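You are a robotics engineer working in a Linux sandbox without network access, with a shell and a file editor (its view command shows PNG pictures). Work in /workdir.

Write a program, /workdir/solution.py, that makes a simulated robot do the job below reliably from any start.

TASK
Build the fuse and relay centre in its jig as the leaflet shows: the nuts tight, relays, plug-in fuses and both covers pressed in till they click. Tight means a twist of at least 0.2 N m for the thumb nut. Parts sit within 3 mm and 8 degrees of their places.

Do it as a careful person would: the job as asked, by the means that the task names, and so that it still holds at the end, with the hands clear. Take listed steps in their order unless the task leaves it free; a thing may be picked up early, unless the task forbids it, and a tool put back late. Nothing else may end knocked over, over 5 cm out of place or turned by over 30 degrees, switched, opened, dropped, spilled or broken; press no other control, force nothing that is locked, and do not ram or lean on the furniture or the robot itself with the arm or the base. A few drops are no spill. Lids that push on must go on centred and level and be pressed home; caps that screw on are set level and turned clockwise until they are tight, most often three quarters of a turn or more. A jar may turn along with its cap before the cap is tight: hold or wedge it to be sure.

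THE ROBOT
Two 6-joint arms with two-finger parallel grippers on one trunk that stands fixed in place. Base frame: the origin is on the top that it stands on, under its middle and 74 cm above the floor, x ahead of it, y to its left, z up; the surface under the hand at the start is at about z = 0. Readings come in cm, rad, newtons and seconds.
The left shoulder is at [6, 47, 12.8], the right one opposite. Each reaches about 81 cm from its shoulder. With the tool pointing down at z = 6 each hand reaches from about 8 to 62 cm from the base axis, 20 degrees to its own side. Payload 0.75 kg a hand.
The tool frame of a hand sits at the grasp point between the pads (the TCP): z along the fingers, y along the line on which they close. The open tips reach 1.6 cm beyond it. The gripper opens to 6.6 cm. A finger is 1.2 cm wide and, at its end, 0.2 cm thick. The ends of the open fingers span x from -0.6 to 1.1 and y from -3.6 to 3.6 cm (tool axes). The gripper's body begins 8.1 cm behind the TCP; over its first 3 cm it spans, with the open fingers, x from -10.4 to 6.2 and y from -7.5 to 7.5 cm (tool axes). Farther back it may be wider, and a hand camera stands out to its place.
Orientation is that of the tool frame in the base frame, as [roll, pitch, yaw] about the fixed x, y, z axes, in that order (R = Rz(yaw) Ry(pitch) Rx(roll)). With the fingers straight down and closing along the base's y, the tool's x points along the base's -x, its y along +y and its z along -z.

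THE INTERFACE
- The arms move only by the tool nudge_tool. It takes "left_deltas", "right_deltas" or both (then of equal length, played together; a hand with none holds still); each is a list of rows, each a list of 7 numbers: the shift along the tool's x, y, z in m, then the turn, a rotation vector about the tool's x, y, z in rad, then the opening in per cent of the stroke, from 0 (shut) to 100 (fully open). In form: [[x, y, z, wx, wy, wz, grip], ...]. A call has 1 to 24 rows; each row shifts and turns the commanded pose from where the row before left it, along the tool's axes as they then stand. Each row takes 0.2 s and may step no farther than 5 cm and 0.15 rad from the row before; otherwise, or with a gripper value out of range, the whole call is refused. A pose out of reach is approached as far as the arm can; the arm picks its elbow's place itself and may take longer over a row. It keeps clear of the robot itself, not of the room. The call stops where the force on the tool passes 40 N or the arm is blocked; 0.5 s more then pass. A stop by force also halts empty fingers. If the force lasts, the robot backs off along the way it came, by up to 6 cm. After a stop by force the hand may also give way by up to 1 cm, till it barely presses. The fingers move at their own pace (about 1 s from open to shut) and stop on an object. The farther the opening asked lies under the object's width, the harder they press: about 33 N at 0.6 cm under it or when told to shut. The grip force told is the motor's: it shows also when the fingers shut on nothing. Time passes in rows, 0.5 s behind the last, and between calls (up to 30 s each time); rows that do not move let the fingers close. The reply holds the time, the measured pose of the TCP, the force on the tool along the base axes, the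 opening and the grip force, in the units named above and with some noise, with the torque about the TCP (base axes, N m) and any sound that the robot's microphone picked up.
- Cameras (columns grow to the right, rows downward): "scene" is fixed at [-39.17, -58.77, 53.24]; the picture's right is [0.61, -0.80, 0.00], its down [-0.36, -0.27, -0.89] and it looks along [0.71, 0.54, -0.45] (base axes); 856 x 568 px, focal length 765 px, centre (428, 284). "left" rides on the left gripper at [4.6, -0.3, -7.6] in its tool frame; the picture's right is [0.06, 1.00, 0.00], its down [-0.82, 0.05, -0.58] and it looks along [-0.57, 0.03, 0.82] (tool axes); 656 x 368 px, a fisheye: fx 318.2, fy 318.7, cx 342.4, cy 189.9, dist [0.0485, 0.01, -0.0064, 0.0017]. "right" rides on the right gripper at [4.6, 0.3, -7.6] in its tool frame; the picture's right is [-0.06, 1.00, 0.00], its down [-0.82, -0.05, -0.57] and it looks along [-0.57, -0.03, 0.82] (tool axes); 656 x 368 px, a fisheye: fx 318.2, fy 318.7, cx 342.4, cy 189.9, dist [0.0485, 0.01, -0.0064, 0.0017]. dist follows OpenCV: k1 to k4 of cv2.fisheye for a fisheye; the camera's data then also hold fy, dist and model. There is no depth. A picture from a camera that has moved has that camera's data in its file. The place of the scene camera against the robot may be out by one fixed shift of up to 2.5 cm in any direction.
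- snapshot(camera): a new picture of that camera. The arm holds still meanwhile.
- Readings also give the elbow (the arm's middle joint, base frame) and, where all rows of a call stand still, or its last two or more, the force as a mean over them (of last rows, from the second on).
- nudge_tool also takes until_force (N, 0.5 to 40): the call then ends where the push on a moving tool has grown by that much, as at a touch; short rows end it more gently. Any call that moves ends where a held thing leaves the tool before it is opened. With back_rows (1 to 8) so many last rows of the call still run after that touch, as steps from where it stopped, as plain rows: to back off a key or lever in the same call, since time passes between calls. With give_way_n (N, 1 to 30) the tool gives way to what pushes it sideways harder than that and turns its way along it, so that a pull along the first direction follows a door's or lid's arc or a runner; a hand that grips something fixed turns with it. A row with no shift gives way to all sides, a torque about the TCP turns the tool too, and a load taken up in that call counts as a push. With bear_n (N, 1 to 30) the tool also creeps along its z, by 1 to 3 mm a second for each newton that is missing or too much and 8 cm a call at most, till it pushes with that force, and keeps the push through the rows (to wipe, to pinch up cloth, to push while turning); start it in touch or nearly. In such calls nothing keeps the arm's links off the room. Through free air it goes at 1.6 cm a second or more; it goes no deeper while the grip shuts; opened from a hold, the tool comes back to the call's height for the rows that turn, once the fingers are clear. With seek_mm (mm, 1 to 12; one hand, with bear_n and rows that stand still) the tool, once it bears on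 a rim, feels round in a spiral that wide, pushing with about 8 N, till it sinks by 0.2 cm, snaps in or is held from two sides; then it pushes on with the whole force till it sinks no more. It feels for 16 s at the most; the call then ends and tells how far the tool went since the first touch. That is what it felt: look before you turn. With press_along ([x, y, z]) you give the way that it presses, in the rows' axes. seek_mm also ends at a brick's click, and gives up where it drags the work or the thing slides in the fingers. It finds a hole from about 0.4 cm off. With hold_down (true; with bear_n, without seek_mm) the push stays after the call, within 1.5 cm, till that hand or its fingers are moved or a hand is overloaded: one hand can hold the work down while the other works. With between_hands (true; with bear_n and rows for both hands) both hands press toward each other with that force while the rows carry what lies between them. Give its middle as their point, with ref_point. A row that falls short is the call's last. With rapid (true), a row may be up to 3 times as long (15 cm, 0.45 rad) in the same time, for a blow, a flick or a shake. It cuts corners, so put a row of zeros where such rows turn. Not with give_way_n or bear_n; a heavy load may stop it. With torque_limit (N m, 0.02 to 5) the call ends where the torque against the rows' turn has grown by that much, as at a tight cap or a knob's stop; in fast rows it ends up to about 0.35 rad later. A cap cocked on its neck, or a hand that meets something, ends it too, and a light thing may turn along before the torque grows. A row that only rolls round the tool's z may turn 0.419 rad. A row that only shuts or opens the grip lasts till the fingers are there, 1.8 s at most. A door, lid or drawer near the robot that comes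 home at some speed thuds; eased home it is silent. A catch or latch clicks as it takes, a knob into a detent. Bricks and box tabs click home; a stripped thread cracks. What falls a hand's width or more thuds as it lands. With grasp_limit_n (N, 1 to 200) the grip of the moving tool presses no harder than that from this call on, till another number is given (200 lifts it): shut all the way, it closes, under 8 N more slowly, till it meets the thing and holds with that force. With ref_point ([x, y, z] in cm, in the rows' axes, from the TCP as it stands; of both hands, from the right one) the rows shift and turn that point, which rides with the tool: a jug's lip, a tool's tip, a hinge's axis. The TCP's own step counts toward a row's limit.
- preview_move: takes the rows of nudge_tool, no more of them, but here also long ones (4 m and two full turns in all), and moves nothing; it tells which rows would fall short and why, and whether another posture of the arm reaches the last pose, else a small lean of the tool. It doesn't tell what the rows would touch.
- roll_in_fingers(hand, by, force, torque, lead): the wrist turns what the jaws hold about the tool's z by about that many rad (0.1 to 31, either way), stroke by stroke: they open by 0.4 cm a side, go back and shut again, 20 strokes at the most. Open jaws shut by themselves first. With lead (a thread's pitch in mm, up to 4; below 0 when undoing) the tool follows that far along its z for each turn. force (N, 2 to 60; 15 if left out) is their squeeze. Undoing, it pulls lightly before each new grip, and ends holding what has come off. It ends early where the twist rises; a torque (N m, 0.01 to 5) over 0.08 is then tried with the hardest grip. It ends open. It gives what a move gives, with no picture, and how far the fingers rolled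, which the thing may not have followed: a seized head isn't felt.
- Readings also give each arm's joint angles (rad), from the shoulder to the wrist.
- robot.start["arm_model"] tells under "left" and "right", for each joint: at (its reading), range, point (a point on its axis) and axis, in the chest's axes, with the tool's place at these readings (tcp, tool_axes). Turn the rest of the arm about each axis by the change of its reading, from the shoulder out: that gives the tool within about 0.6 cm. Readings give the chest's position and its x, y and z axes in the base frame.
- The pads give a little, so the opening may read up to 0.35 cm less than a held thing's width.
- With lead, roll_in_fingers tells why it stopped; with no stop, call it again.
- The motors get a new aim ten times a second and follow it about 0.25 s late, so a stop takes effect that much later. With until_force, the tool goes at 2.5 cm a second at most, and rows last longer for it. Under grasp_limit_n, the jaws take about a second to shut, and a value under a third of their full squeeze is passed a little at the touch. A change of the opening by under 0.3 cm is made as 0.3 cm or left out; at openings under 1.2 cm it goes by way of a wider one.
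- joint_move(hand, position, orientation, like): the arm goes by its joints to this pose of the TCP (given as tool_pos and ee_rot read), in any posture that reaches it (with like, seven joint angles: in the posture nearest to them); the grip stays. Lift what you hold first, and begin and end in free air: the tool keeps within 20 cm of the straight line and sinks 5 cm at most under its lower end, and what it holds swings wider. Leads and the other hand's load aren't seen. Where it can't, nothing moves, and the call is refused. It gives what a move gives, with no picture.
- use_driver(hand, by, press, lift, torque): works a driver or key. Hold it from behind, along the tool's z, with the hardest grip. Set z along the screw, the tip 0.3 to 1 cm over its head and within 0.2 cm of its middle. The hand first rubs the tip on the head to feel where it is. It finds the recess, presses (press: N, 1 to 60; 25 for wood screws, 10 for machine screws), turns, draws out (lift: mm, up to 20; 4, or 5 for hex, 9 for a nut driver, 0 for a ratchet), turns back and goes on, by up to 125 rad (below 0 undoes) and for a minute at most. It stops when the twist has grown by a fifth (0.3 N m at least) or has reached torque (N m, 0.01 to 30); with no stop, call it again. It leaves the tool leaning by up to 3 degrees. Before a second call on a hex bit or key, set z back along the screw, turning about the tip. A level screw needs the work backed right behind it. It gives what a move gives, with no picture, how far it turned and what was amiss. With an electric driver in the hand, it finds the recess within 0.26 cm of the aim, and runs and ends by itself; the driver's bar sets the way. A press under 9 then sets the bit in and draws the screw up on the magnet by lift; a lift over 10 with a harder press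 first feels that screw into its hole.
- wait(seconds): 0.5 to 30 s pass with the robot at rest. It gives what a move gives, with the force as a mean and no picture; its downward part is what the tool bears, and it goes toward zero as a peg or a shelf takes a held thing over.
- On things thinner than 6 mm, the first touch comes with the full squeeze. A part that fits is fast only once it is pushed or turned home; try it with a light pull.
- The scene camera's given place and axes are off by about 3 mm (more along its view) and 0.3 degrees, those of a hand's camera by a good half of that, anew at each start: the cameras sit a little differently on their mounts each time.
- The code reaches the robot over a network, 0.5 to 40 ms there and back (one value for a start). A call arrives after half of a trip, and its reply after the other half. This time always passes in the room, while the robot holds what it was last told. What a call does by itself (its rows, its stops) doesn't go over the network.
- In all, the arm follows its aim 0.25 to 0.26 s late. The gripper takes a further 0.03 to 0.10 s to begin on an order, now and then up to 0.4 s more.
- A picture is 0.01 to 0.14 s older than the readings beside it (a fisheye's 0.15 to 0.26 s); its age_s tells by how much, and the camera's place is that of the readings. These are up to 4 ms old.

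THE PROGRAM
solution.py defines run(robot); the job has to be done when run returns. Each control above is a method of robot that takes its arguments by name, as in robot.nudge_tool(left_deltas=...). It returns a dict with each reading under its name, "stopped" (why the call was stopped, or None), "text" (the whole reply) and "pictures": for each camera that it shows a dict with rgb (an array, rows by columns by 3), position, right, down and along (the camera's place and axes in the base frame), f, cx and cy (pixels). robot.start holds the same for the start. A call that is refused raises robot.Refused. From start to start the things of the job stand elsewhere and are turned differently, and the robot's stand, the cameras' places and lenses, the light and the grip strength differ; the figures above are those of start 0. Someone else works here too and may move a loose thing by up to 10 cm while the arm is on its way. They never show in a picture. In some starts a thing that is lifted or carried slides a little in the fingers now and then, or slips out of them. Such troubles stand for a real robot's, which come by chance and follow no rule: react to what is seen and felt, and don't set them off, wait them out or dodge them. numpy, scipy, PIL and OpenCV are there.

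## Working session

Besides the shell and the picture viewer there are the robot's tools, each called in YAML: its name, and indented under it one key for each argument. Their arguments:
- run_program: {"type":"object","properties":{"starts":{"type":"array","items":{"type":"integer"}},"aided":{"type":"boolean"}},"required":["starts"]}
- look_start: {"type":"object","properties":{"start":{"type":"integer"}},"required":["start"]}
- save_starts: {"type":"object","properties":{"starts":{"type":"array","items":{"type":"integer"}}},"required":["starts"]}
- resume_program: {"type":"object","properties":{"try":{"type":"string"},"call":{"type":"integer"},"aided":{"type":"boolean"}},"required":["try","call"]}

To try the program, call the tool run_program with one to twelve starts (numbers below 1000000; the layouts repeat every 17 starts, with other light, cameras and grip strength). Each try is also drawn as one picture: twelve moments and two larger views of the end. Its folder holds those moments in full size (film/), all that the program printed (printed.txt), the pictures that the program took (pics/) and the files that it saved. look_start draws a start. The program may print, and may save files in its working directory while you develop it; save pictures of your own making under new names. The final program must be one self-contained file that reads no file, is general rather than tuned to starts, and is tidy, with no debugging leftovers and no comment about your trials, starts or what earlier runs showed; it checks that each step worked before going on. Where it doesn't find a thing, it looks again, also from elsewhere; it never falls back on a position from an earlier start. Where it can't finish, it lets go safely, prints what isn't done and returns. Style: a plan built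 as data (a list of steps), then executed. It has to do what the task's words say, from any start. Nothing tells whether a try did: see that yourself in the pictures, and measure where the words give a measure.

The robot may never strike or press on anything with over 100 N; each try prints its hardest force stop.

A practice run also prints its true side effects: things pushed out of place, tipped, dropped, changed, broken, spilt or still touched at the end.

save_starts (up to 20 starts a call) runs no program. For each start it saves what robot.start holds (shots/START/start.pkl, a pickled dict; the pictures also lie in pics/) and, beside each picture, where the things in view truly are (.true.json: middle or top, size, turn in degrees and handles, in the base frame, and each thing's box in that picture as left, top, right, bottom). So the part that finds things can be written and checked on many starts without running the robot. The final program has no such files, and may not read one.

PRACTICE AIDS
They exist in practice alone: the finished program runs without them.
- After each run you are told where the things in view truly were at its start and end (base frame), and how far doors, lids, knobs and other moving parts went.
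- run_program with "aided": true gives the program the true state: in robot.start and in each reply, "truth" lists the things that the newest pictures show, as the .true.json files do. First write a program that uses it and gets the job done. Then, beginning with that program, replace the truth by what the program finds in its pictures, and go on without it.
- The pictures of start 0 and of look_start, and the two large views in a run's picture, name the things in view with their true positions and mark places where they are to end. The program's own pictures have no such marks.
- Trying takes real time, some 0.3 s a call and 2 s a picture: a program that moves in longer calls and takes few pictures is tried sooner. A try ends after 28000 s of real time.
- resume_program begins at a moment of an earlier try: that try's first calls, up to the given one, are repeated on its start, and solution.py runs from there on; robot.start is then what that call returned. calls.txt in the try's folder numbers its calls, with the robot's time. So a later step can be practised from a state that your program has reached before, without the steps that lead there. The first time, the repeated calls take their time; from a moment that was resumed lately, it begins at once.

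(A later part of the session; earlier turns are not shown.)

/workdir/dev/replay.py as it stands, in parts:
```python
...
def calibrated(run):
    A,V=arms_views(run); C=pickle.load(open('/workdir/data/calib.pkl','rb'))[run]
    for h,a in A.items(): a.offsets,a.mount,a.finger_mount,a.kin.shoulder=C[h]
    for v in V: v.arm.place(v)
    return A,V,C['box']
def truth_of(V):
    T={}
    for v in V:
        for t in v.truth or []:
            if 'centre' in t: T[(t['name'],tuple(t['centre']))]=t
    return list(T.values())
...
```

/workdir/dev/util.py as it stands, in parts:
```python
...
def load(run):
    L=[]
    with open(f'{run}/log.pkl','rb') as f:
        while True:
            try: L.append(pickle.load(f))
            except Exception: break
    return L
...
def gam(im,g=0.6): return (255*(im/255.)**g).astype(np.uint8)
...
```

```bash
cd /workdir; cat src/40_things.py src/45_kinds.py src/50_arm.py
```

```text
# ---------------------------------------------------------------- the hand

def _tapered(low, high, paint="dark", weight=0.0):
    """A solid between two level rectangles, each given as (x range, y range, z)."""
    return Solid(rectangle(*low[:2]), low[2], high[2], paint, weight, rectangle(*high[:2]))


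# A finger's cross-sections from its root to its tip: x range, y range outward from the pad, z.
FINGER = [((-2.0, 2.0), (0.62, 2.8), -7.5), ((-2.8, 2.8), (0.62, 2.8), -5.6), ((-2.8, 2.8), (0.62, 2.8), -4.9),
          ((-2.2, 2.2), (0.55, 2.4), -4.2), ((-1.49, 1.56), (0.36, 1.85), -2.3), ((-0.17, 0.82), (-0.01, 0.16), 1.44)]
HAND_BODY = [block((-3.5, 2.3), 15.0, (-10.5, -8.1)), block((2.3, 6.3), 2.4, (-10.5, -7.6)),
             block((-11.5, -3.5), 5.2, (-14.0, -9.8)), block(7.0, 7.0, (-22.0, -10.5))]


def finger_solids(opening, grow=0.0):
    solids = []
    for side in (1, -1):
        cuts = [((x0 - grow, x1 + grow), (side * (opening / 2 + y0 - grow), side * (opening / 2 + y1 + grow)), z)
                for (x0, x1), (y0, y1), z in FINGER]
        cuts[-1] = (*cuts[-1][:2], cuts[-1][2] + grow)
        solids += [_tapered(a, b, weight=float(b is cuts[-1])) for a, b in zip(cuts, cuts[1:])]
    return solids


# ---------------------------------------------------------------- the fuse box

# The box's frame: origin on the table, x toward the far row, y toward the studs.
DECK = 3.6
ROW = 2.6
STUD_COLUMNS = (11.2, 6.1)
WASHER_TOP, STUD_TOP = 4.02, 5.62
POCKET_COLUMNS = (0.24, -3.97, -7.08, -9.68, -12.28)
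POCKET_SIZES = ((3.03, 2.83), (2.43, 1.73), (3.14, 1.13), (3.14, 1.13), (3.14, 1.13))


def box_shape():
    solids = [block(10.38, (3.43, 13.74), (2.65, DECK)), block(10.38, (-13.74, 2.67), (2.65, DECK)),
              block(11.22, 28.44, (0.8, 2.65), "dark", 0.5), block(15.4, 32.0, (0.0, 0.8), weight=0.0)]
    marks, labels = [], []
    for side in (1, -1):
        for y in STUD_COLUMNS:
            solids += [disc(side * ROW, y, 0.92, (DECK, WASHER_TOP), "bright", 2.0),
                       disc(side * ROW, y, 0.4, (WASHER_TOP, STUD_TOP), "bright")]
        for y, size in zip(POCKET_COLUMNS, POCKET_SIZES):
            marks.append((rectangle(*size) + (side * ROW, y), DECK, "dark", 1))
            labels.append((side * 0.49, y, DECK, 0.31, 0.5))
        labels.append((side * ROW, 8.7, DECK, 0.35, 1.15))
        for end in (1, -1):
            solids += [block((side * 5.83, side * 6.64), (end * 11.5, end * 15.23), (0.8, 2.13), "blue"),
                       block((side * 3.0, side * 5.83), (end * 14.41, end * 15.23), (0.8, 2.13), "blue")]
    return Shape(solids, marks, labels, 0.4)


BOX = box_shape()
# ---------------------------------------------------------------- the loose parts

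TIP = np.array([0.32, 0.0, 1.5])
UPRIGHT, ON_FACE, ON_EDGE, UPSIDE_DOWN = np.eye(4), rot_y(math.pi / 2), rot_x(math.pi / 2), rot_x(math.pi)


class Grip:
    """A way to hold a part: the tool's pose in the part's frame. Only a final grip can fit the part."""

    def __init__(self, pose, width, cost, final):
        self.pose, self.width, self.cost, self.final = pose, width, cost, final


class Kind:
    """A kind of part. Its frame is in its middle, with z up once it is fitted.

    core is the middle of what the fingers take. rests are the ways it lies, the likeliest first.
    turns are the turns about z that leave it looking the same.
    """

    def __init__(self, name, paint, shape, core, rests, grips, turns=2):
        self.name, self.paint, self.shape, self.rests, self.grips = name, paint, shape, rests, grips
        self.core = np.array([0.0, 0.0, core])
        self.turns = [rot_z(2 * math.pi * i / turns) for i in range(turns)]
        self.corners = np.vstack([solid.corners for solid in shape.solids])
        self.points = surface_points(shape.solids, 0.7)
        self.radius = float(np.linalg.norm(self.corners, axis=1).max())

    def lying(self, rest, x, y, yaw, level=0.0):
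        return shift(x, y, level - apply(rest, self.corners)[:, 2].min()) @ rot_z(yaw) @ rest


def grips_around(core, sides, final_tilts, depths=(0.55, 0.35, 0.15, -0.05)):
    """Grips from all round, for each (yaw, width, cost) of a pair of faces, with the tips so deep past the core."""
    grips = []
    for yaw, width, cost in sides:
        for turn in (yaw, yaw + math.pi):
            for tilt in sorted({*range(-180, 180, 15), *final_tilts}):
                for depth in depths:
                    pose = tool_down((0, 0, core), turn, tilt * DEG) @ shift(*(depth * UP - TIP))
                    grips.append(Grip(pose, width, cost + 1.5 * (depths[0] - depth), tilt in final_tilts))
    return grips


def plug_kind(name, paint, size, body, pins, pin_size):
    top = size[2] / 2
    solids = [block(*size[:2], (top - body, top), paint)]
    for x, y in pins:
        solids.append(Solid(rectangle(*pin_size) + (x, y), -top, top - body, weight=0.7))
    sides = [(0.0, size[1], 0.0), (math.pi / 2, size[0], 0.8)]
    rests = [ON_FACE, ON_EDGE, UPRIGHT, UPSIDE_DOWN]
    core = top - body / 2
    return Kind(name, paint, Shape(solids, step=0.2), core, rests, grips_around(core + 0.15, sides, (0, -15, -30, -38)))


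def four(x, y):
    return [(x, y), (x, -y), (-x, y), (-x, -y)]


def fuse_kind(amps, paint):
    return plug_kind(f"{amps} A fuse", paint, (0.86, 2.9, 3.4), 2.15, [(0, 0.82), (0, -0.82)], (0.08, 0.8))


def strip_kind(amps, paint):
    solids, marks = [block(2.62, 1.62, 1.4, paint)], []
    arc = [(2.55 + 0.9 * math.cos(a), 0.9 * math.sin(a)) for a in np.linspace(-2.25, 2.25, 15)]
    for end in (1, -1):
        solids += [disc(end * 2.55, 0, 0.9, (-0.68, -0.55), weight=0.0), block((end * 1.31, end * 2.55), 1.4, (-0.68, -0.55), weight=0.0)]
        for outline in (end * np.array([(1.25, -0.7)] + arc + [(1.25, 0.7)]), circle(end * 2.55, 0, 0.44)):
            marks += [(outline, -0.55, "plain", 1), (outline, -0.68, "plain", -1)]
    grips = grips_around(0.15, [(0.0, 1.62, 0.0)], (0, -15, -30))
    return Kind(f"{amps} A strip fuse", paint, Shape(solids, marks, step=0.2), 0.0, [UPRIGHT, ON_EDGE, UPSIDE_DOWN], grips)


def busbar_kind():
    solids, marks = [block(1.58, 1.78, (0.46, 0.7), "copper")], []
    for end in (1, -1):
        solids += [disc(0, end * 2.6, 1.0, (-0.7, -0.46), "copper"), block(1.58, (end * 0.89, end * 2.6), (-0.7, -0.46), "copper"),
                   block(1.58, (end * 0.65, end * 0.89), (-0.7, 0.46), "copper")]
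        marks += [(circle(0, end * 2.6, 0.45), -0.46, "plain", 1), (circle(0, end * 2.6, 0.45), -0.7, "plain", -1)]
    grips = grips_around(0.3, [(0.0, 1.78, 0.0)], (0, -15, -30))
    return Kind("busbar", "copper", Shape(solids, marks, step=0.2), 0.0, [UPRIGHT, ON_FACE, UPSIDE_DOWN], grips)


def nut_kind():
    solids = [disc(0, 0, 1.3, (-0.1, 1.05), "red"), disc(0, 0, 0.71, (-1.05, -0.1), weight=0.7)]
    marks = [(circle(0, 0, 0.42), 1.05, "dark", 1), (circle(0, 0, 0.42), -1.05, "dark", -1)]
    grips = grips_around(0.48, [(yaw * DEG, 2.6, 0.0) for yaw in range(0, 180, 15)], (), (0.45, 0.25))
    grips += [Grip(tool_down((0, 0, 0.25 + TIP[2]), yaw * DEG), 2.6, 0.0, True) for yaw in range(0, 360, 15)]
    rests = [UPRIGHT, ON_FACE, rot_y(61 * DEG), UPSIDE_DOWN]
    return Kind("thumb nut", "red", Shape(solids, marks, step=0.2), 0.48, rests, grips, turns=24)


def cover_kind(name, paint, length, height):
    solids = [block(11.05, length, (-height / 2, height / 2), "tint"), block(1.35, 4.9, (height / 2, height / 2 + 1.75), paint, 1.5)]
    grips = [grip for grip in grips_around(height / 2 + 0.9, [(math.pi / 2, 1.35, 0.0)], (0, -15, 15), (0.5, 0.25)) if grip.final]
    return Kind(name, paint, Shape(solids), height / 2 + 0.9, [UPRIGHT], grips)


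BUSBAR, NUT = busbar_kind(), nut_kind()
STRIP_150, STRIP_100 = strip_kind(150, "purple"), strip_kind(100, "bright")
POWER_RELAY = plug_kind("power relay", "dark", (2.58, 2.78, 3.6), 2.52, four(0.55, 0.85), (0.6, 0.14))
MICRO_RELAY = plug_kind("micro relay", "plain", (1.5, 2.2, 3.5), 2.41, four(0.33, 0.63), (0.42, 0.14))
FUSE_20, FUSE_30, FUSE_40, FUSE_60 = fuse_kind(20, "yellow"), fuse_kind(30, "green"), fuse_kind(40, "orange"), fuse_kind(60, "blue")
STUD_COVER, SOCKET_COVER = cover_kind("stud cover", "red", 11.05, 4.4), cover_kind("socket cover", "dark", 17.05, 3.45)


class Part:
    """One loose or fitted part, where it was last seen."""

    def __init__(self, kind, pose, score=0.0):
        self.kind, self.pose, self.score = kind, pose, score
        self.fitted = False

    @property
    def core(self):
        return apply(self.pose, self.kind.core)
# ---------------------------------------------------------------- moving an arm

FULL_OPENING = 6.6
WRIST, WRIST_AND_SHOULDER, ALL_JOINTS = [3, 4, 5], [1, 3, 4, 5], [0, 1, 2, 3, 4, 5]


class Arm:
    """One arm with its camera.

    The joints sag and stick, so each is aimed past its goal by its slack, and they read wrong by
    offsets that calibrate() finds. All poses that go in or come out are true ones.
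    """

    def __init__(self, robot, hand):
        self.robot, self.hand = robot, hand
        self.side = 1 if hand == "left" else -1
        self.read_kin = Kinematics(robot.start["arm_model"][hand], np.array(robot.start["chest position"]))
        self.kin = copy.copy(self.read_kin)
        self.offsets = np.zeros(6)
        self.q = self.kin.from_reading(robot.start[hand + "_joint angles"])
        self.read(robot.start)
        self.read_mount = inv(self.kin.forward(self.q)) @ View(robot.start["pictures"][hand]).read_pose
        self.mount = self.finger_mount = self.read_mount
        self.grip = FULL_OPENING
        self.bias = np.zeros(6)
        self.aim = self.q - self.slack(self.q)[0]

    def read(self, reply):
        turn = Rotation.from_euler("xyz", reply[self.hand + "_ee_rot"]).as_matrix()
        rough = self.kin.from_reading(reply[self.hand + "_joint angles"])
        fine = self.read_kin.inverse(make_pose(turn, reply[self.hand + "_tool_pos"]), rough)
        self.q = rough if fine is None or np.abs(fine - rough).max() > 0.03 else fine
        self.opening = reply[self.hand + "_grip_width"]
        self.force = np.array(reply[self.hand + "_ft_force"])
        self.reply = reply

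    @property
    def joints(self):
        return self.q + self.offsets

    @property
    def tool(self):
        return self.kin.forward(self.joints)

    def slack(self, q):
        """How far each joint sags from its aim, and how far to either side of that it sticks."""
        frames = self.kin.frames(q)
        reach = math.hypot(*(frames[4][:2, 3] - self.kin.shoulder[:2]))
        sag = np.array([0.0, 0.65 * reach - 6.0, 5.0, 0.0, 0.0, 0.0])
        stick = np.array([2.5, 0.22 * reach + 8.5, 9.0, 4.5, 6.5, 4.0])
        return sag / 1000 + self.bias, stick / 1000

    def nudge(self, rows, **options):
        self.read(self.robot.nudge_tool(**{self.hand + "_deltas": rows}, **options))
        return self.reply

    def percent(self):
        return float(np.clip(self.grip / FULL_OPENING * 100, 0, 100))

    def follow(self, path, free=True, **options):
        """Takes the joints through a list of angles; tells whether nothing stopped them."""
        start = here = self.joints
        aims, sides = [self.aim], np.zeros(6)
        for goal in path:
            sides = np.where(np.abs(goal - here) > 2e-4, np.sign(goal - here), sides)
            sag, stick = self.slack(goal - self.offsets)
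            aim = np.where(sides != 0, goal - self.offsets - sag + sides * stick, aims[-1])
            gap = to_twist(inv(self.kin.forward(aims[-1])) @ self.kin.forward(aim))
            count = int(max(norm(gap[:3]) / 4.0, norm(gap[3:]) / 0.135)) + 1
            aims += list(np.linspace(aims[-1], aim, count + 1)[1:])
            here = goal
        poses = [self.kin.forward(aim) for aim in aims]
        steps = [to_twist(inv(a) @ b) for a, b in zip(poses, poses[1:])]
        rows = [[*(step[:3] / 100).tolist(), *step[3:].tolist(), self.percent()] for step in steps]
        for first in range(0, len(rows), 24):
            if self.nudge(rows[first:first + 24], **options)["stopped"]:
                self.resume(sides)
                return False
        self.aim = aims[-1]
        if free:
            moved = (self.joints - start) * np.sign(here - start) > 0.003
            self.bias += np.where(moved, 0.5, np.where(sides != 0, 0.3, 0.0)) * np.clip(self.joints - here, -0.02, 0.02)
        return True

    def resume(self, sides=0.0):
        """Guesses the aim after a call in which the robot chose it."""
        sag, stick = self.slack(self.q)
        self.aim = self.q - sag + sides * stick

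    def line(self, goal, step=3.0, start=None):
        """Joint angles along the straight way to a pose, or None where the arm can't follow it."""
        path = [self.joints if start is None else start]
        origin = self.kin.forward(path[0])
        gap = to_twist(inv(origin) @ goal)
        count = int(max(norm(gap[:3]) / step, norm(gap[3:]) / 0.12)) + 1
        for share in np.arange(1, count + 1) / count:
            q = self.kin.inverse(origin @ from_twist(gap * share), path[-1])
            if q is None or self.kin.margin(q) < 0.02 or np.abs(q - path[-1]).max() > 0.6:
                return None
            path.append(q)
        return path[1:]

    def move(self, goal, step=3.0, **options):
        path = self.line(goal, step)
        return path is not None and self.follow(path, **options)

    def swing(self, goal):
        """Joint angles along the way on which all joints turn evenly to the given angles."""
        coarse = [self.kin.forward(q) for q in np.linspace(self.joints, goal, 9)]
        gaps = [to_twist(inv(a) @ b) for a, b in zip(coarse, coarse[1:])]
        count = int(8 * max(max(norm(gap[:3]) / 3.8, norm(gap[3:]) / 0.13) for gap in gaps)) + 1
        return list(np.linspace(self.joints, goal, count + 1)[1:])

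    def miss(self, goal, point):
        """The shift of a point of the tool, and the turn, that are left to go, in the base frame."""
        tool = self.tool
        return np.concatenate([apply(goal, point) - apply(tool, point), to_twist(goal @ inv(tool))[3:]])

    def settle(self, goal, point=(0.0, 0.0, 0.0), level=0.06, height=0.15, angle=1.2 * DEG, tries=5):
        """Corrects the tool's pose with as few joints as will do, since the wrist's stick the least."""
        allowed = np.array([level, level, height, angle, angle, angle])
        for _ in range(tries):
            miss = self.miss(goal, point) / allowed
            if np.abs(miss).max() < 1:
                return True
            jacobian = self.kin.jacobian(self.joints)
            jacobian[:3] += np.cross(jacobian[3:].T, self.tool[:3, :3] @ point).T
            jacobian /= allowed[:, None]
            for joints in (WRIST, WRIST_AND_SHOULDER, ALL_JOINTS):
                step = np.zeros(6)
                step[joints] = np.linalg.lstsq(jacobian[:, joints], miss, rcond=1e-3)[0]
                if np.abs(miss - jacobian @ step).max() < 0.6:
                    break
            if not self.follow([self.joints + step]):
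                return False
        return np.abs(self.miss(goal, point) / allowed).max() < 1

    def set_grip(self, opening, **options):
        self.grip = opening
        self.nudge([[0.0] * 6 + [self.percent()]], **options)

    def look(self):
        self.read(self.robot.wait(seconds=0.5))
        view = View(self.robot.snapshot(camera=self.hand)["pictures"][self.hand])
        view.q = self.read_kin.inverse(view.read_pose @ inv(self.read_mount), self.q)
        view.q = self.q if view.q is None else view.q
        view.opening = self.opening
        self.place(view)
        return view

    def place(self, view):
        """Gives a view its true pose and blanks out the fingers."""
        view.tool = self.kin.forward(view.q + self.offsets)
        view.pose = view.tool @ self.mount
        seen_tool = view.pose @ inv(self.finger_mount)
        fingers = [solid.moved(seen_tool) for solid in finger_solids(view.opening, 0.1)]
        view.free = view.in_lens & (1 - view.cover(fingers))


def viewpoint(point, distance, yaw, tilt):
    """The tool's pose that has a point in the camera's clear view, beyond the fingertips."""
    pose = tool_down((0, 0, 0), yaw, tilt)
    pose[:3, 3] = np.asarray(point) - apply(pose, np.array([4.6, 0.0, -7.6]) + distance * unit([-0.36, 0.0, 0.93]))
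    return pose
```

```bash
cd /workdir; cat src/60_calib.py src/65_recognise.py exp/rec.py exp/collect3.py dev/util.py dev/replay.py dev/build.py
```

```text
# ---------------------------------------------------------------- calibrating the arms on the fuse box

def find_fingers(arm, views):
    """Corrects the camera's place on the hand by where the open fingers show in it."""
    fingers = Shape(finger_solids(views[0].opening), step=0.2)
    views = [view.unmasked() for view in views]
    for view in views:
        view.pose = arm.read_mount
    spread = [0.4, 0.4, 0.4, 0.002, 0.002, 0.002]
    starts = [shift(x, y, z) for x in (-0.25, 0.25) for y in (-0.3, 0.0, 0.3) for z in (-0.3, 0.3)]
    rough = max((fit_shape(views[:2], fingers, np.eye(4), np.eye(4), spread, (10, 5, 3), start=start)
                 for start in starts), key=lambda fit: fit.score)
    fit = fit_shape(views, fingers, np.eye(4), np.eye(4), spread, (4, 2.5, 2), start=rough.pose)
    if fit.score > 0.5:
        arm.mount = arm.finger_mount = inv(fit.pose) @ arm.read_mount
    return fit


def relief(grey, known):
    """What is lighter or darker than its surroundings, where the picture is known."""
    def blur(image, width):
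        return cv2.GaussianBlur(image * known, (0, 0), width) / (cv2.GaussianBlur(known, (0, 0), width) + 1e-3)

    level = np.log(grey + 8).astype(np.float32)
    return np.clip(blur(level, 1.0) - blur(level, 5.0), -0.6, 0.6) * known


def box_sketch(yaw, step):
    """The box's top in shades of grey, as a level picture would show it."""
    x, y, _ = np.moveaxis(apply(rot_z(-yaw), level_grid((-12, 12), (-17, 17), 0.0, step)), -1, 0)
    x = np.abs(x)
    grey = np.where((x < 5.3) & (np.abs(y) < 13.9), 60.0, 110.0)
    grey[(x < 5.2) & (np.abs(y - 3.05) < 0.38)] = 20
    for column, (length, width) in zip(POCKET_COLUMNS, POCKET_SIZES):
        grey[(np.abs(x - ROW) < length / 2) & (np.abs(y - column) < width / 2)] = 22
        grey[(x < 0.8) & (np.abs(y - column) < 0.5)] = 115
    for column in STUD_COLUMNS:
        grey[np.hypot(x - ROW, y - column) < 0.95] = 130
    grey[(np.abs(x - ROW) < 0.35) & (np.abs(y - 8.7) < 1.15)] = 115
    return relief(grey, np.ones(grey.shape, np.float32)) * ((x < 6.0) & (np.abs(y) < 14.5)).astype(np.float32)


def fit_box(view, guess, loose=False, hiders=()):
    frame = guess @ shift(z=DECK)
    if loose:
        return fit_shape([view], BOX, guess, frame, [1.5, 1.5, 1.5, 0.08, 0.08, 0.08], (12, 8, 5, 3, 2, 2), hiders)
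    return fit_shape([view], BOX, guess, frame, [0.3, 0.3, 0.3, 0.01, 0.01, 0.01], (6, 3, 2, 2), hiders)


def search_box(view):
    """Looks for the box all over a picture."""
    step, matches = 0.2, []
    sketches = [(yaw, box_sketch(yaw, step)) for yaw in np.arange(-32, 33, 4) * DEG]
    for height in (DECK - 1.5, DECK, DECK + 1.5):
        grid = level_grid((8, 56), (-36, 36), height, step)
        pixels = view.project(grid)
        picture = relief(sample(view.grey, pixels), view.shows(pixels).astype(np.float32))
        for yaw, sketch in sketches:
            _, match, _, (column, row) = cv2.minMaxLoc(cv2.matchTemplate(picture, sketch, cv2.TM_CCORR))
            matches.append((match, shift(*(grid[row, column] + (12, 17, -DECK))) @ rot_z(yaw)))
    matches.sort(key=lambda match: -match[0])
    return max((fit_box(view, pose, loose=True) for _, pose in matches[:4]), key=lambda fit: fit.score)


def calibrate(sightings, box):
    """Finds the box's pose and each arm's errors from sightings: (arm, joint readings, the box in the camera).

    An arm's errors are its six joint offsets, the shift of its camera and how far its shoulder has sunk.
    """
    arms = list({arm.hand: arm for arm, _, _ in sightings}.values())
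    usual = np.array([0.0] * 9 + [0.4])
    spread = np.array([0.025, 0.015, 0.02, 0.05, 0.04, 0.05, 0.06, 0.06, 0.06, 0.15])

    def unpack(values):
        return shift(*values[:2]) @ rot_z(values[2]), values[3:].reshape(-1, 10)

    def errors(values):
        pose, own = unpack(values)
        rows = [((own - usual) / spread).ravel()]
        for arm, q, seen in sightings:
            mine = own[arms.index(arm)]
            expected = raised(arm.read_kin.forward(q + mine[:6]), -mine[9])
            tool = pose @ inv(shift(*mine[6:9]) @ arm.finger_mount @ seen)
            rows.append(to_twist(inv(expected) @ tool) / [0.06, 0.06, 0.06, 0.004, 0.004, 0.003])
        return np.concatenate(rows)

    first = np.concatenate([box[:2, 3], [heading(box[:, 0])]] + [usual] * len(arms))
    result = optimize.least_squares(errors, first, loss="soft_l1", f_scale=2.0, x_scale="jac", max_nfev=30)
    box, own = unpack(result.x)
    for arm, mine in zip(arms, own):
        arm.offsets, arm.mount = mine[:6], shift(*mine[6:9]) @ arm.finger_mount
        arm.kin.shoulder = arm.read_kin.shoulder - mine[9] * UP
    return box, float(np.median(np.abs(result.fun[own.size:])))
# ---------------------------------------------------------------- telling how a part lies

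def reaches_for(views, point, lengths):
    """Lengths at a point, as numbers of pixels."""
    scale = np.mean([view.focal[0] / norm(view.pose[:3, 3] - point) for view in views])
    return [max(2.0, round(2 * length * scale) / 2) for length in lengths]


def refit(views, kind, pose, hiders, spread=(0.4, 0.4, 0.2, 0.1, 0.1, 0.15), lengths=(0.35, 0.2, 0.12, 0.08)):
    core = apply(pose, kind.core)
    return fit_shape(views, kind.shape, pose, shift(*core), spread, reaches_for(views, core, lengths), hiders)


def recognise(views, kind, core, hiders, rests=None):
    """The best fits of a kind of part about a place, the best first."""
    level, tilted = (0.5, 0.5, 0.4, 0.015, 0.015, 0.2), (0.4, 0.4, 0.4, 0.2, 0.2, 0.15)
    rough = []
    for order, rest in enumerate(kind.rests[:rests]):
        on_axis = abs(rest[2, 2]) > 0.99
        for yaw in np.arange(0, 360 / len(kind.turns) if on_axis else 360, 18) * DEG:
            pose = shift(*core) @ rot_z(yaw) @ rest @ shift(*-kind.core)
            fit = refit(views[:2], kind, pose, hiders, level, (0.55, 0.3))
            rough.append((fit.score * (0.93 if order else 1.0), order, fit.pose))
    fits, tried = [], []
    for _, order, pose in sorted(rough, key=lambda entry: -entry[0]):
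        if len(tried) < 7 and not any(turn_between(kind, pose, other) < 20 * DEG for other in tried):
            tried.append(pose)
            flat, leaning = refit(views, kind, pose, hiders, level), refit(views, kind, pose, hiders, tilted, (0.45, 0.3, 0.2, 0.12))
            leaning = refit(views, kind, leaning.pose, hiders, tilted, (0.2, 0.12, 0.08))
            leaning.score *= 0.92
            fits.append(max(flat, leaning, key=lambda fit: fit.score))
            fits[-1].score *= 0.93 if order else 1.0
    return sorted(fits, key=lambda fit: -fit.score)


def turn_between(kind, a, b):
    """The angle between two poses of a part, but for the turns that leave it the same."""
    traces = [np.trace(a[:3, :3].T @ b[:3, :3] @ turn[:3, :3]) for turn in kind.turns]
    return math.acos(float(np.clip((max(traces) - 1) / 2, -1, 1)))
import pickle, time, os, sys
class Rec:
    """dev wrapper: logs each call and reply (pictures as jpg/png refs)"""
    def __init__(s, robot, keep=False):
        s.r=robot; s.Refused=robot.Refused; s.start=robot.start; s.n=0; s.keep=keep
        s.f=open('log.pkl','wb'); s.dump('start',{},robot.start,0); s.t0=time.time()
    def dump(s,name,kw,rep,dt):
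        rep=dict(rep); pics={}
        for c,p in rep.get('pictures',{}).items():
            p=dict(p); rgb=p.pop('rgb')
            if s.keep or name=='start':
                os.makedirs('im',exist_ok=True)
                p['file']=f'im/{s.n:04d}_{c}.png'; cv2.imwrite(p['file'],rgb[:,:,::-1])
            pics[c]=p
        rep['pictures']=pics
        pickle.dump((s.n,name,kw,rep,dt),s.f); s.f.flush()
    def note(s,what,**kw):
        pickle.dump((s.n,'note:'+what,kw,{},0),s.f); s.f.flush()
    def __getattr__(s,name):
        def call(**kw):
            t=time.time()
            try: rep=getattr(s.r,name)(**kw)
            except s.Refused as e:
                s.n+=1; s.dump(name,kw,{'refused':str(e)},time.time()-t); raise
            s.n+=1; s.dump(name,kw,rep,time.time()-t)
            return rep
        return call
BOXV=[((31,2,3),33,20,-5),((31,6,3),22,60,-22),((31,10,3),21,0,-22),((31,6,3),21,-10,15),((31,6,3),21,-80,10),((31,6,3),21,-150,-40),((31,6,3),22,130,-40)]
SURV=[((47,6,0),36,35,10),((50,30,0),36,20,-2),((52,52,0),36,0,-2),((33,50,0),33,0,-21),((33,24,0),33,35,-18),((18,10,0),32,45,-12),((8,22,0),33,-30,-8),((20,38,0),33,-50,-21)]
def run(robot):
    robot=Rec(robot,True)
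    A={h:Arm(robot,h) for h in('left','right')}
    def go(a,T,tag=None):
        q=a.kin.inverse(T)
        if q is None or a.kin.margin(q)<0.1: print('no ik',a.hand,T[:3,3]); return False
        ok=a.follow(a.swing(q)); log(a,'swing',q)
        if not ok: print('stopped',a.reply['stopped'])
        return ok
    def log(a,tag,goal,**k): robot.note('st',hand=a.hand,tag=tag,q=a.q.copy(),aim=a.aim.copy(),bias=a.bias.copy(),goal=goal,**k)
    park={h:tool_down([24,a.side*52,24],0) for h,a in A.items()}
    for h,a in A.items():
        T=a.tool.copy(); T[:3,3]=[26,T[1,3]+a.side*3,26]
        q=a.kin.inverse(T)
        a.read(robot.joint_move(hand=h,position=T[:3,3].tolist(),orientation=Rotation.from_matrix(T[:3,:3]).as_euler('xyz').tolist(),like=a.kin.to_reading(q))); a.aim=q
        go(a,park[h])
    for h,a in A.items():
        s=a.side
        def shot(p,d,yaw,tilt,tag):
            p=np.array([p[0],s*p[1],p[2]])
            if go(a,viewpoint(p,d,heading(p-a.kin.shoulder)+s*yaw*DEG,tilt*DEG)):
                a.look(); robot.note('tag',tag=tag)
        for v in BOXV: shot(*v,'box')
        # controller test above the box
        for T in (tool_down([29,s*7,13],-s*90*DEG,0),tool_down([31,s*1,13],-s*90*DEG,38*DEG)):
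            go(a,raised(T,4))
            for k in range(3):
                G=shift(*np.random.uniform(-.5,.5,3))@T
                a.move(G); log(a,'move',G); n=robot.n; ok=a.settle(G); log(a,'settle',G,ok=ok,calls=robot.n-n)
                a.move(raised(G,-1.2),0.4); log(a,'down',raised(G,-1.2))
                a.move(raised(T,3))
        for v in SURV: shot(*v,'survey')
        go(a,park[h])
import pickle,sys,os,cv2,numpy as np
sys.path.insert(0,'/workdir/dev')
from mont import mont
np.set_printoptions(precision=3,suppress=True,linewidth=200)
def load(run):
    L=[]
    with open(f'{run}/log.pkl','rb') as f:
        while True:
            try: L.append(pickle.load(f))
            except Exception: break
    return L
def pic(run,n,cam,p):
    p=dict(p)
    f=f"{run}/{p['file']}" if 'file' in p else f"{run}/pics/{n:03d}_{cam}.png"
    p['rgb']=cv2.imread(f)[:,:,::-1].copy()
    return p
def gam(im,g=0.6): return (255*(im/255.)**g).astype(np.uint8)
def views(run,cams=('left','right')):
    from sol import View
    out=[];last=None
    for n,name,kw,rep,dt in load(run):
        if 'left_tool_pos' in rep: last=rep
        if name=='snapshot' and kw['camera'] in cams:
            c=kw['camera']; v=View(pic(run,n,c,rep['pictures'][c])); v.n=n; v.hand=c; v.rep=last; v.truth=rep.get('truth'); v.run=run
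            out.append(v)
    return out
def ortho(v,T,xr,yr,z,step,grid=True,g=0.7):
    from sol import level_grid,sample,apply
    G=level_grid(xr,yr,z,step); px=v.project(apply(T,G))
    im=sample(v.image,px)*v.inside(px)[...,None]
    return gridded(gam(im[:,:,::-1],g),xr,yr,step) if grid else im
def gridded(im,xr,yr,step,every=1):
    im=np.ascontiguousarray(im[::-1,::-1]); H,W=im.shape[:2]
    for x in range(int(np.ceil(xr[0])),int(xr[1])+1,every):
        r=int(round(H-1-(x-xr[0])/step)); cv2.putText(im,str(x),(0,r+4),0,0.4,(0,255,255),1)
        for y in range(int(np.ceil(yr[0])),int(yr[1])+1,every):
            c=int(round(W-1-(y-yr[0])/step)); cv2.circle(im,(c,r),1,(0,255,0),-1)
    for y in range(int(np.ceil(yr[0])),int(yr[1])+1,every):
        c=int(round(W-1-(y-yr[0])/step)); cv2.putText(im,str(y),(c-6,12),0,0.4,(0,255,255),1)
    return im
def draw(v,shape,pose,im=None,k=3,col=(0,255,0),hiders=()):
    from sol import apply,inv
    if im is None: im=cv2.resize(gam(v.rgb[:,:,::-1].copy(),0.7),None,fx=k,fy=k,interpolation=cv2.INTER_CUBIC)
    idx,o=shape.seen_from(apply(inv(pose),v.pose[:3,3])); P=apply(pose,shape.points[idx]); px=v.project(P)
    keep=v.inside(px)
    for b in hiders: keep&=~b.hide(P,v.pose[:3,3])
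    sh=v.shows(px)
    for p,s in zip(px[keep],sh[keep]): cv2.circle(im,(int((p[0]+.5)*k),int((p[1]+.5)*k)),1,col if s else (0,0,255),-1 if k>1 else 0)
    return im
def crop(im,px,k,r):
    H,W=im.shape[:2]; pad=cv2.copyMakeBorder(im,r*k,r*k,r*k,r*k,cv2.BORDER_CONSTANT)
    x,y=int(np.clip(px[0],0,W/k))*k,int(np.clip(px[1],0,H/k))*k
    return pad[y:y+2*r*k,x:x+2*r*k][::-1,::-1].copy()
import sys; sys.path.insert(0,'/workdir/dev')
from util import *; from sol import *
def start_of(run):
    L=load(run); st=dict(L[0][3]); st['pictures']={c:pic(run,0,c,p) for c,p in st['pictures'].items()}
    class R: start=st
    return R,L
def arms_views(run):
    R,L=start_of(run); A={h:Arm(R,h) for h in('left','right')}; V=[]
    for n,name,kw,rep,dt in L:
        if 'left_tool_pos' in rep:
            for a in A.values(): a.read(rep)
        if name=='snapshot' and kw['camera']!='scene':
            h=kw['camera']; a=A[h]
            class Rb:
                def wait(s,seconds): return a.reply
                def snapshot(s,camera): return {'pictures':{h:pic(run,n,h,rep['pictures'][h])}}
            a.robot=Rb(); v=a.look(); v.n=n; v.hand=h; v.arm=a; v.truth=rep.get('truth'); v.tag=None; v.dq=v.q-a.q; V.append(v)
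        if name=='note:tag' and V: V[-1].tag=kw['tag']
    return A,V
def calibrated(run):
    A,V=arms_views(run); C=pickle.load(open('/workdir/data/calib.pkl','rb'))[run]
    for h,a in A.items(): a.offsets,a.mount,a.finger_mount,a.kin.shoulder=C[h]
    for v in V: v.arm.place(v)
    return A,V,C['box']
def truth_of(V):
    T={}
    for v in V:
        for t in v.truth or []:
            if 'centre' in t: T[(t['name'],tuple(t['centre']))]=t
    return list(T.values())
import glob
RUNS=['runs/007_start1']+sorted(glob.glob('runs/008_*'),key=lambda r:int(r.split('start')[1]))
import sys,glob
parts=sorted(glob.glob('/workdir/src/*.py'))
txt='\n\n'.join(open(p).read().rstrip('\n')+'\n' for p in parts)
for e in sys.argv[1:]:
    txt+='\n\n'+open(e).read()
open('/workdir/solution.py','w').write(txt)
open('/workdir/dev/sol.py','w').write('\n\n'.join(open(p).read().rstrip('\n')+'\n' for p in parts))
print(len(txt.splitlines()),'lines')
```

```bash
cd /workdir; export OMP_NUM_THREADS=1 OPENBLAS_NUM_THREADS=1; python3 dev/build.py; ls runs; ls runs/007_start1/im | head -50; python3 - <<'E'
import sys; sys.path.insert(0,'dev')
from replay import *
A,V,box=calibrated('runs/007_start1')
for t in truth_of(V): print(t)
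ims=[gam(v.rgb[::-1,::-1,::-1].copy(),0.7) for v in V if v.n in (51,117)]
cv2.imwrite('tmp/a.png',cv2.resize(np.vstack(ims),None,fx=2,fy=2,interpolation=cv2.INTER_CUBIC))
E
```

```text
998 lines
002_start1
003_start0
004_start0
005_start0
005_start17
005_start34
005_start4
006_start17
007_start1
008_start0
008_start11
008_start12
008_start13
008_start15
008_start2
008_start3
008_start5
008_start6
008_start7
008_start8
008_start9
0000_left.png
0000_right.png
0000_scene.png
0006_left.png
0008_left.png
0010_left.png
0012_left.png
0014_left.png
0016_left.png
0019_left.png
0051_left.png
0053_left.png
0055_left.png
0057_left.png
0059_left.png
0061_left.png
0063_left.png
0065_left.png
0068_right.png
0070_right.png
0072_right.png
0074_right.png
0076_right.png
0078_right.png
0081_right.png
0117_right.png
0119_right.png
0121_right.png
0123_right.png
0125_right.png
0127_right.png
0129_right.png
0131_right.png
{'name': 'copper busbar', 'centre': [21.3, 14.4, 1.3], 'size': [2.0, 7.2, 1.4], 'yaw': -25.0, 'tilt': 10, 'foot_top_z': [-0.1, 2.7]}
{'name': 'strip fuse', 'centre': [20.1, 32.0, 1.5], 'size': [6.9, 1.8, 1.4], 'yaw': 87.0, 'tilt': 0, 'foot_top_z': [0.8, 2.2]}
{'name': 'strip fuse', 'centre': [31.4, 40.5, 0.7], 'size': [6.9, 1.8, 1.4], 'yaw': -51.0, 'tilt': 0, 'foot_top_z': [0.0, 1.4]}
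{'name': 'power relay', 'centre': [30.5, -25.2, 1.8], 'size': [2.6, 2.8, 3.6], 'yaw': -77.0, 'tilt': 112, 'foot_top_z': [0.0, 3.7]}
{'name': 'power relay', 'centre': [42.7, -16.9, 1.3], 'size': [2.6, 2.8, 3.6], 'yaw': -19.0, 'tilt': 90, 'foot_top_z': [0.0, 2.6]}
{'name': 'micro relay', 'centre': [11.8, -12.4, 0.8], 'size': [1.5, 2.2, 3.5], 'yaw': 44.0, 'tilt': 90, 'foot_top_z': [0.0, 1.5]}
{'name': 'micro relay', 'centre': [39.5, -6.5, 1.1], 'size': [1.5, 2.2, 3.5], 'yaw': 0.0, 'tilt': 65, 'foot_top_z': [-0.4, 2.5]}
{'name': 'plug-in fuse', 'centre': [8.2, -28.0, 0.5], 'size': [0.9, 2.9, 3.4], 'yaw': 48.0, 'tilt': 90, 'foot_top_z': [0.0, 0.9]}
{'name': 'plug-in fuse', 'centre': [38.0, -24.7, 1.0], 'size': [0.9, 2.9, 3.4], 'yaw': -90.0, 'tilt': 90, 'foot_top_z': [0.0, 2.0]}
{'name': 'plug-in fuse', 'centre': [16.2, -28.1, 0.5], 'size': [0.9, 2.9, 3.4], 'yaw': 51.0, 'tilt': 90, 'foot_top_z': [0.0, 0.9]}
{'name': 'plug-in fuse', 'centre': [42.3, -49.8, 0.5], 'size': [0.9, 2.9, 3.4], 'yaw': 106.0, 'tilt': 90, 'foot_top_z': [0.0, 0.9]}
{'name': 'plug-in fuse', 'centre': [32.6, -50.6, 0.5], 'size': [0.9, 2.9, 3.4], 'yaw': 15.0, 'tilt': 90, 'foot_top_z': [0.0, 0.9]}
{'name': 'plug-in fuse', 'centre': [11.6, -18.4, 0.5], 'size': [0.9, 2.9, 3.4], 'yaw': 174.0, 'tilt': 90, 'foot_top_z': [0.0, 0.9]}
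{'name': 'thumb nut', 'centre': [19.3, 0.0, 1.1], 'size': [2.6, 2.6, 2.1], 'yaw': 174.0, 'tilt': 0, 'foot_top_z': [0.0, 2.1]}
{'name': 'thumb nut', 'centre': [36.8, 13.3, 1.2], 'size': [2.6, 2.6, 2.1], 'yaw': 142.0, 'tilt': 61, 'foot_top_z': [-0.9, 3.3]}
{'name': 'thumb nut', 'centre': [42.4, 9.0, 1.1], 'size': [2.6, 2.6, 2.1], 'yaw': 37.0, 'tilt': 0, 'foot_top_z': [0.0, 2.1]}
{'name': 'thumb nut', 'centre': [44.3, -2.2, 1.1], 'size': [2.6, 2.6, 2.1], 'yaw': -105.0, 'tilt': 0, 'foot_top_z': [0.0, 2.1]}
```

View /workdir/tmp/a.png

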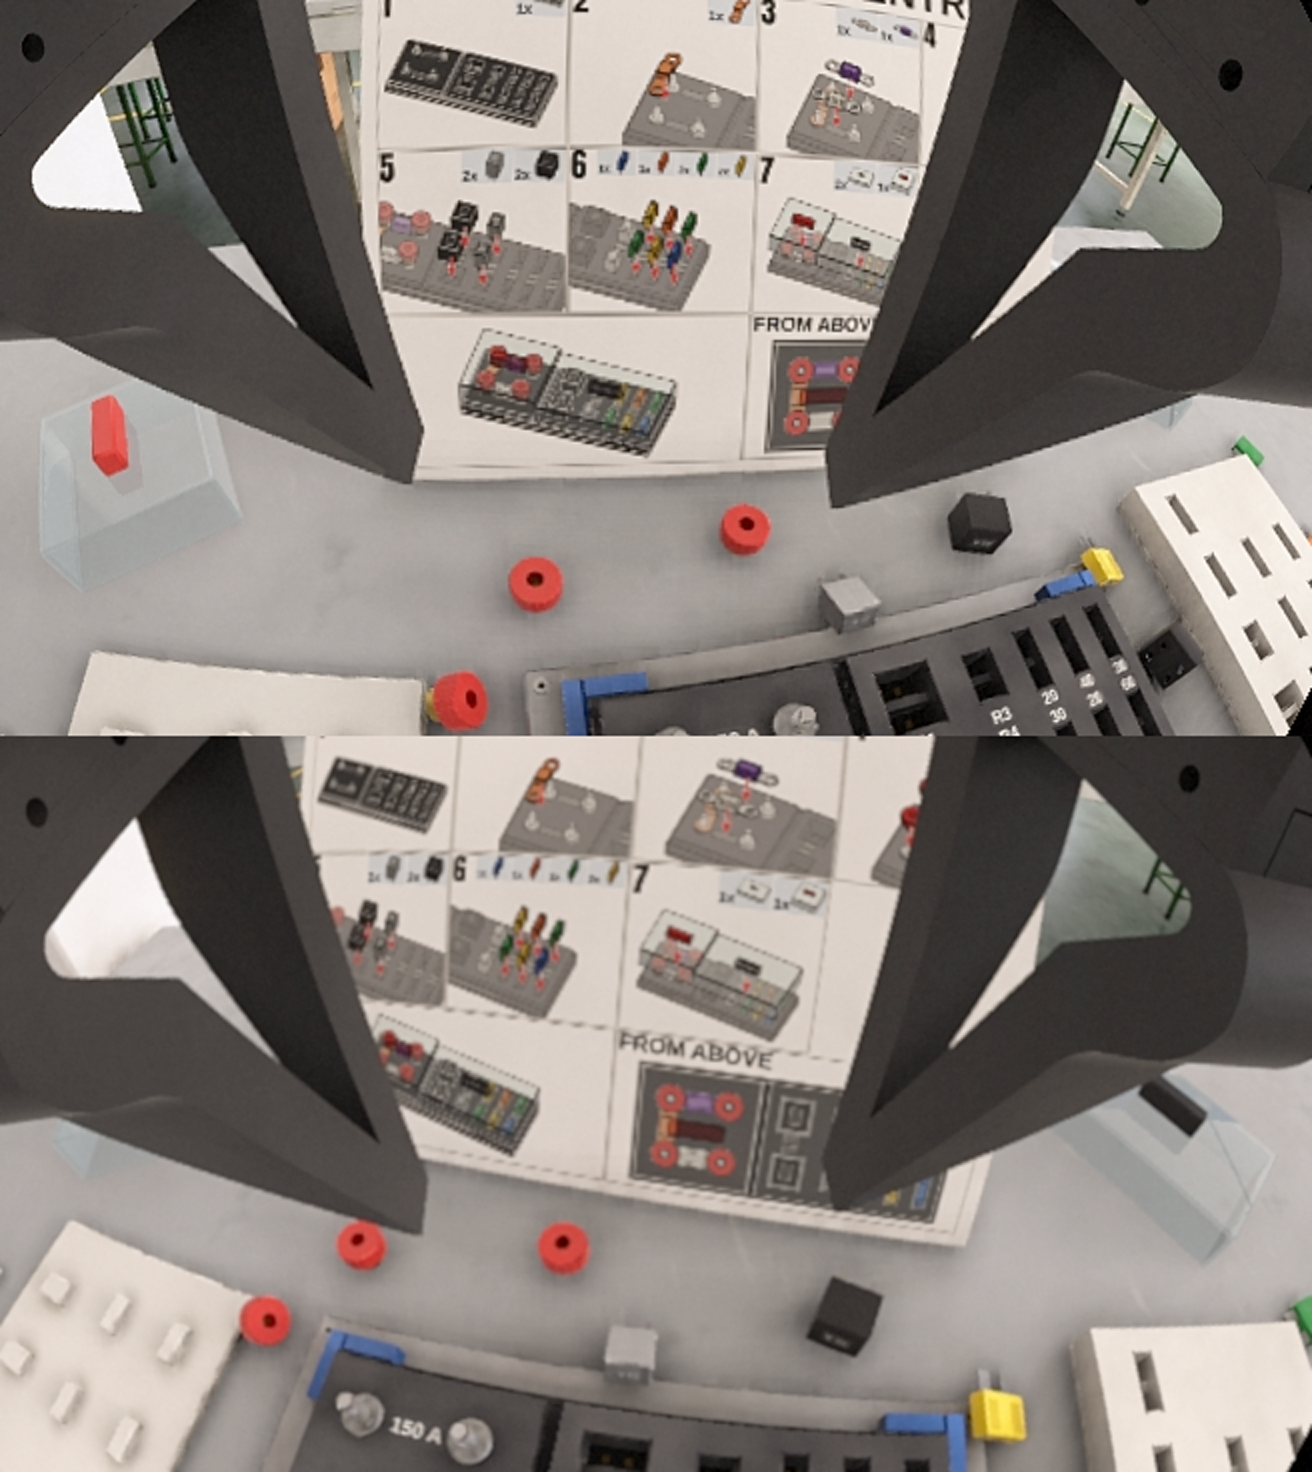

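```bash
cd /workdir; cat dev/tcal.py dev/mos.py; export OMP_NUM_THREADS=1 OPENBLAS_NUM_THREADS=1; python3 - <<'E'
import sys; sys.path.insert(0,'dev')
from replay import *
A,V,box=calibrated('runs/007_start1')
k=A['left'].kin; print(k.upper,k.bend,k.fore,k.hand,k.limits, k.shoulder)
print(box)
L=load('runs/007_start1')
for n,name,kw,rep,dt in L[1:8]:
    if 'text' in rep: print(n,name,dt,rep['text'][:900])
E
```

```text
from replay import *
import os
out=pickle.load(open('data/calib.pkl','rb'))
for run in sys.argv[1:]:
    A,V=arms_views(run); S=[]
    for h,a in A.items():
        W=[v for v in V if v.hand==h and (v.tag=='box' or '005' in run)]
        a.fs=find_fingers(a,W[:8]).score
        for v in W:
            a.place(v); f=search_box(v)
            if f.score>0.6 and f.seen>150: S.append((a,v.q,inv(v.pose)@f.pose)); box=f.pose
    box,e=calibrate(S,box)
    print(run[5:],'box',box[:2,3].round(1),round(heading(box[:,0])/DEG,1),'e',round(e,2),[round(a.kin.shoulder[2],2) for a in A.values()])
    out[run]={'box':box,**{h:(a.offsets,a.mount,a.finger_mount,a.kin.shoulder) for h,a in A.items()}}
out['runs/006_start17']=out['runs/005_start17']
pickle.dump(out,open('data/calib.pkl','wb'))
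import sys; sys.path.insert(0,'dev')
from util import *; from sol import *
P,tm,free=pickle.load(open('data/ba0.pkl','rb'))
S=0.96
def getV(runs=('runs/005_start0','runs/005_start17','runs/005_start34')):
    V=[]
    for run in runs:
        for v in views(run):
            C,q,cov=P[(run,v.n)]
            if q<0.95 or cov<0.5: continue
            C=C.copy(); C[:3,3]=(C[:3,3]-[-0.22,0,3])*S+[0,0,3.6]; v.pose=C; v.free=free[(run,v.hand)]
            top=sample(v.image,v.project(level_grid((-4,4),(-2.7,-1.5),3.6,0.2))); 
            v.image=v.image*(60/np.median(top)); V.append(v)
    return V
def stack(V,G,n=None,cmin=0.0):
    out=[]
    for v in V:
        px=v.project(G); w=(sample(v.free,px)>0.99)&v.inside(px)
        if n is not None:
            d=unit(v.pose[:3,3]-G); w&=(d@n>cmin)
        im=sample(v.image,px); im[~w]=np.nan; out.append(im)
    return np.array(out)
def med(V,G,n=None,cmin=0): 
    import warnings; warnings.simplefilter('ignore')
    return np.nan_to_num(np.nanmedian(stack(V,G,n,cmin),0))
if __name__=='__main__':
    V=getV(); print(len(V))
    import warnings; warnings.simplefilter('ignore')
    def sweep(name,xr,yr,zs):
        e=[]
        for z in zs:
            s=stack(V,level_grid(xr,yr,z,0.05),UP,0.6).mean(-1); m=np.nanmedian(s,0); e.append(np.nanmean(np.minimum(abs(s-m),40)))
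        print(name,zs[np.argmin(e)].round(2),np.round(e,1))
    sweep('150A',(2,3.4),(7.3,9.7),np.arange(2.8,4.2,.1)); sweep('100A',(-3.4,-2),(7.3,9.7),np.arange(2.8,4.2,.1))
    sweep('studtop',(2.1,3.1),(5.4,6.6),np.arange(4.5,6.8,.1))
    sweep('blue',(-7,-5),(-13.5,-10),np.arange(1.2,3.2,.1))
    ims=[gridded(gam(np.clip(med(V,level_grid((-8.5,8.5),(-17,17),z,0.04),UP,0.6),0,255)[:,:,::-1],.75),(-8.5,8.5),(-17,17),0.04) for z in (3.6,2.0,0.6)]
    cv2.imwrite('tmp/a.png',np.vstack(ims))
30.587333979933586 0.1957190805941993 30.002924857420155 19.98254738515588 [[-3.054  3.054]
 [-1.815  1.222]
 [ 0.035  3.107]
 [-3.054  3.054]
 [-1.833  2.199]
 [-3.054  3.054]] [ 6.    47.    12.179]
[[ 1.     0.007  0.    30.67 ]
 [-0.007  1.     0.    -7.131]
 [ 0.     0.     1.     0.   ]
 [ 0.     0.     0.     1.   ]]
1 joint_move 1.0584187507629395 time: 1.2
left_tool_pos: [26.42, 8.35, 24.33]
left_ee_rot: [3.093, -0.028, -3.142]
left_ft_force: [4.9, -9.0, 3.1]
left_ft_torque: [0.12, 0.0, 0.01]
left_grip_width: 6.6
left_gripper_force: 0.1
left_joint angles: [1.084, 0.326, 0.0, 1.079, 0.002, 1.794, 1.082]
left_elbow: [13.11, 33.5, 39.29]
right_tool_pos: [32.61, -26.2, 28.14]
right_ee_rot: [-3.134, -0.007, -3.138]
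right_ft_force: [1.6, 1.4, 1.5]
right_ft_torque: [-0.07, 0.21, 0.01]
right_grip_width: 6.6
right_gripper_force: 0.1
right_joint angles: [0.665, -0.052, 0.0, 1.454, -0.002, 1.751, 0.661]
right_elbow: [9.49, -44.29, 43.11]
chest position: [0.0, 0.0, 12.8]
chest axes: [[1.0, 0.0, 0.0], [0.0, 1.0, 0.0], [0.0, 0.0, 1.0]]
2 nudge_tool 3.0455234050750732 time: 5.1
left_tool_pos: [24.13, 51.9, 23.98]
left_ee_rot: [-3.14, 0.0, 3.136]
left_ft_force: [4.2, 0.6, 2.9]
left_ft_torque: [-0.02, 0.14, 0.03]
left_grip_width: 6.6
left_gripper_force: 0.0
left_joint angles: [-0.267, -0.567, 0.0, 2.049, 0.002, 1.66, -0.274]
left_elbow: [-4.69, 44.08, 41.31]
right_tool_pos: [32.61, -26.2, 28.13]
right_ee_rot: [-3.134, -0.007, -3.138]
right_ft_force: [-0.1, -0.3, 0.2]
right_ft_torque: [0.0, 0.05, 0.02]
right_grip_width: 6.6
right_gripper_force: 0.0
right_joint angles: [0.665, -0.052, 0.0, 1.454, -0.002, 1.749, 0.661]
right_elbow: [9.38, -44.29, 43.11]
left joints allow a turn about the tool's z of: [2.793, -3.316]
chest position: [0.0, 0.0, 12.8]
chest axes: [[1.0, 0.0, 0.0], [0.0, 1.0, 0.0], [0.0, 0.0, 1.0]]
3 joint_move 1.293663501739502 time: 6.2
left_tool_pos: [24.08, 51.96, 23.93]
left_ee_rot: [-3.14, 0.0, 3.138]
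left_ft_force: [3.7, 0.7, 3.0]
left_ft_torque: [-0.01, 0.15, 0.03]
left_grip_width: 6.6
left_gripper_force: 0.1
left_joint angles: [-0.271, -0.569, 0.0, 2.053, 0.002, 1.66, -0.274]
left_elbow: [-4.7, 44.0, 41.3]
right_tool_pos: [26.27, -29.03, 25.48]
right_ee_rot: [-3.115, -0.028, -3.14]
right_ft_force: [4.7, 3.1, 3.8]
right_ft_torque: [-0.11, 0.16, 0.0]
right_grip_width: 6.6
right_gripper_force: 0.0
right_joint angles: [0.726, -0.264, 0.0, 1.763, -0.002, 1.681, 0.723]
right_elbow: [4.5, -48.41, 43.3]
chest position: [0.0, 0.0, 12.8]
chest axes: [[1.0, 0.0, 0.0], [0.0, 1.0, 0.0], [0.0, 0.0, 1.0]]
4 nudge_tool 1.638084888458252 time: 8.3
left_tool_pos: [24.06, 51.96, 23.9]
left_ee_rot: [-3.138, 0.0, 3.138]
left_ft_force: [3.5, 0.1, 2.9]
left_ft_torque: [-0.02, 0.08, 0.02]
left_grip_width: 6.6
left_gripper_force: 0.0
left_joint angles: [-0.271, -0.569, 0.0, 2.053, 0.002, 1.66, -0.274]
left_elbow: [-4.7, 44.0, 41.3]
right_tool_pos: [23.94, -51.93, 23.95]
right_ee_rot: [-3.14, -0.001, -3.135]
right_ft_force: [3.8, -0.4, 3.8]
right_ft_torque: [0.09, 0.17, -0.03]
right_grip_width: 6.6
right_gripper_force: 0.0
right_joint angles: [-0.265, -0.572, 0.0, 2.053, -0.002, 1.663, -0.274]
right_elbow: [-4.81, -44.1, 41.3]
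right joints allow a turn about the tool's z of: [3.316, -2.793]
chest position: [0.0, 0.0, 12.8]
chest axes: [[1.0, 0.0, 0.0], [0.0, 1.0, 0.0], [0.0, 0.0, 1.0]]
5 nudge_tool 2.998494863510132 time: 12.4
left_tool_pos: [27.09, 5.75, 27.04]
left_ee_rot: [-3.14, -0.085, 2.433]
left_ft_force: [-5.3, 8.8, -6.4]
left_ft_torque: [-0.09, -0.1, 0.03]
left_grip_width: 6.6
left_gripper_force: 0.1
left_joint angles: [1.084, 0.517, 0.0, 0.681, 0.037, 2.025, 0.389]
left_elbow: [15.31, 29.29, 36.0]
right_tool_pos: [23.85, -52.03, 23.88]
right_ee_rot: [-3.14, -0.002, -3.138]
right_ft_force: [3.5, -0.6, 2.7]
right_ft_torque: [0.08, 0.18, -0.03]
right_grip_width: 6.6
right_gripper_force: 0.1
right_joint angles: [-0.272, -0.574, 0.0, 2.056, -0.003, 1.662, -0.276]
right_elbow: [-4.89, -43.98, 41.2]
left joints allow a turn about the tool's z of: [3.316, -2.618]
chest position: [0.0, 0.0, 12.8]
chest axes: [[1.0, 0.0, 0.0], [0.0, 1.0, 0.0], [0.0, 0.0, 1.0]]
```

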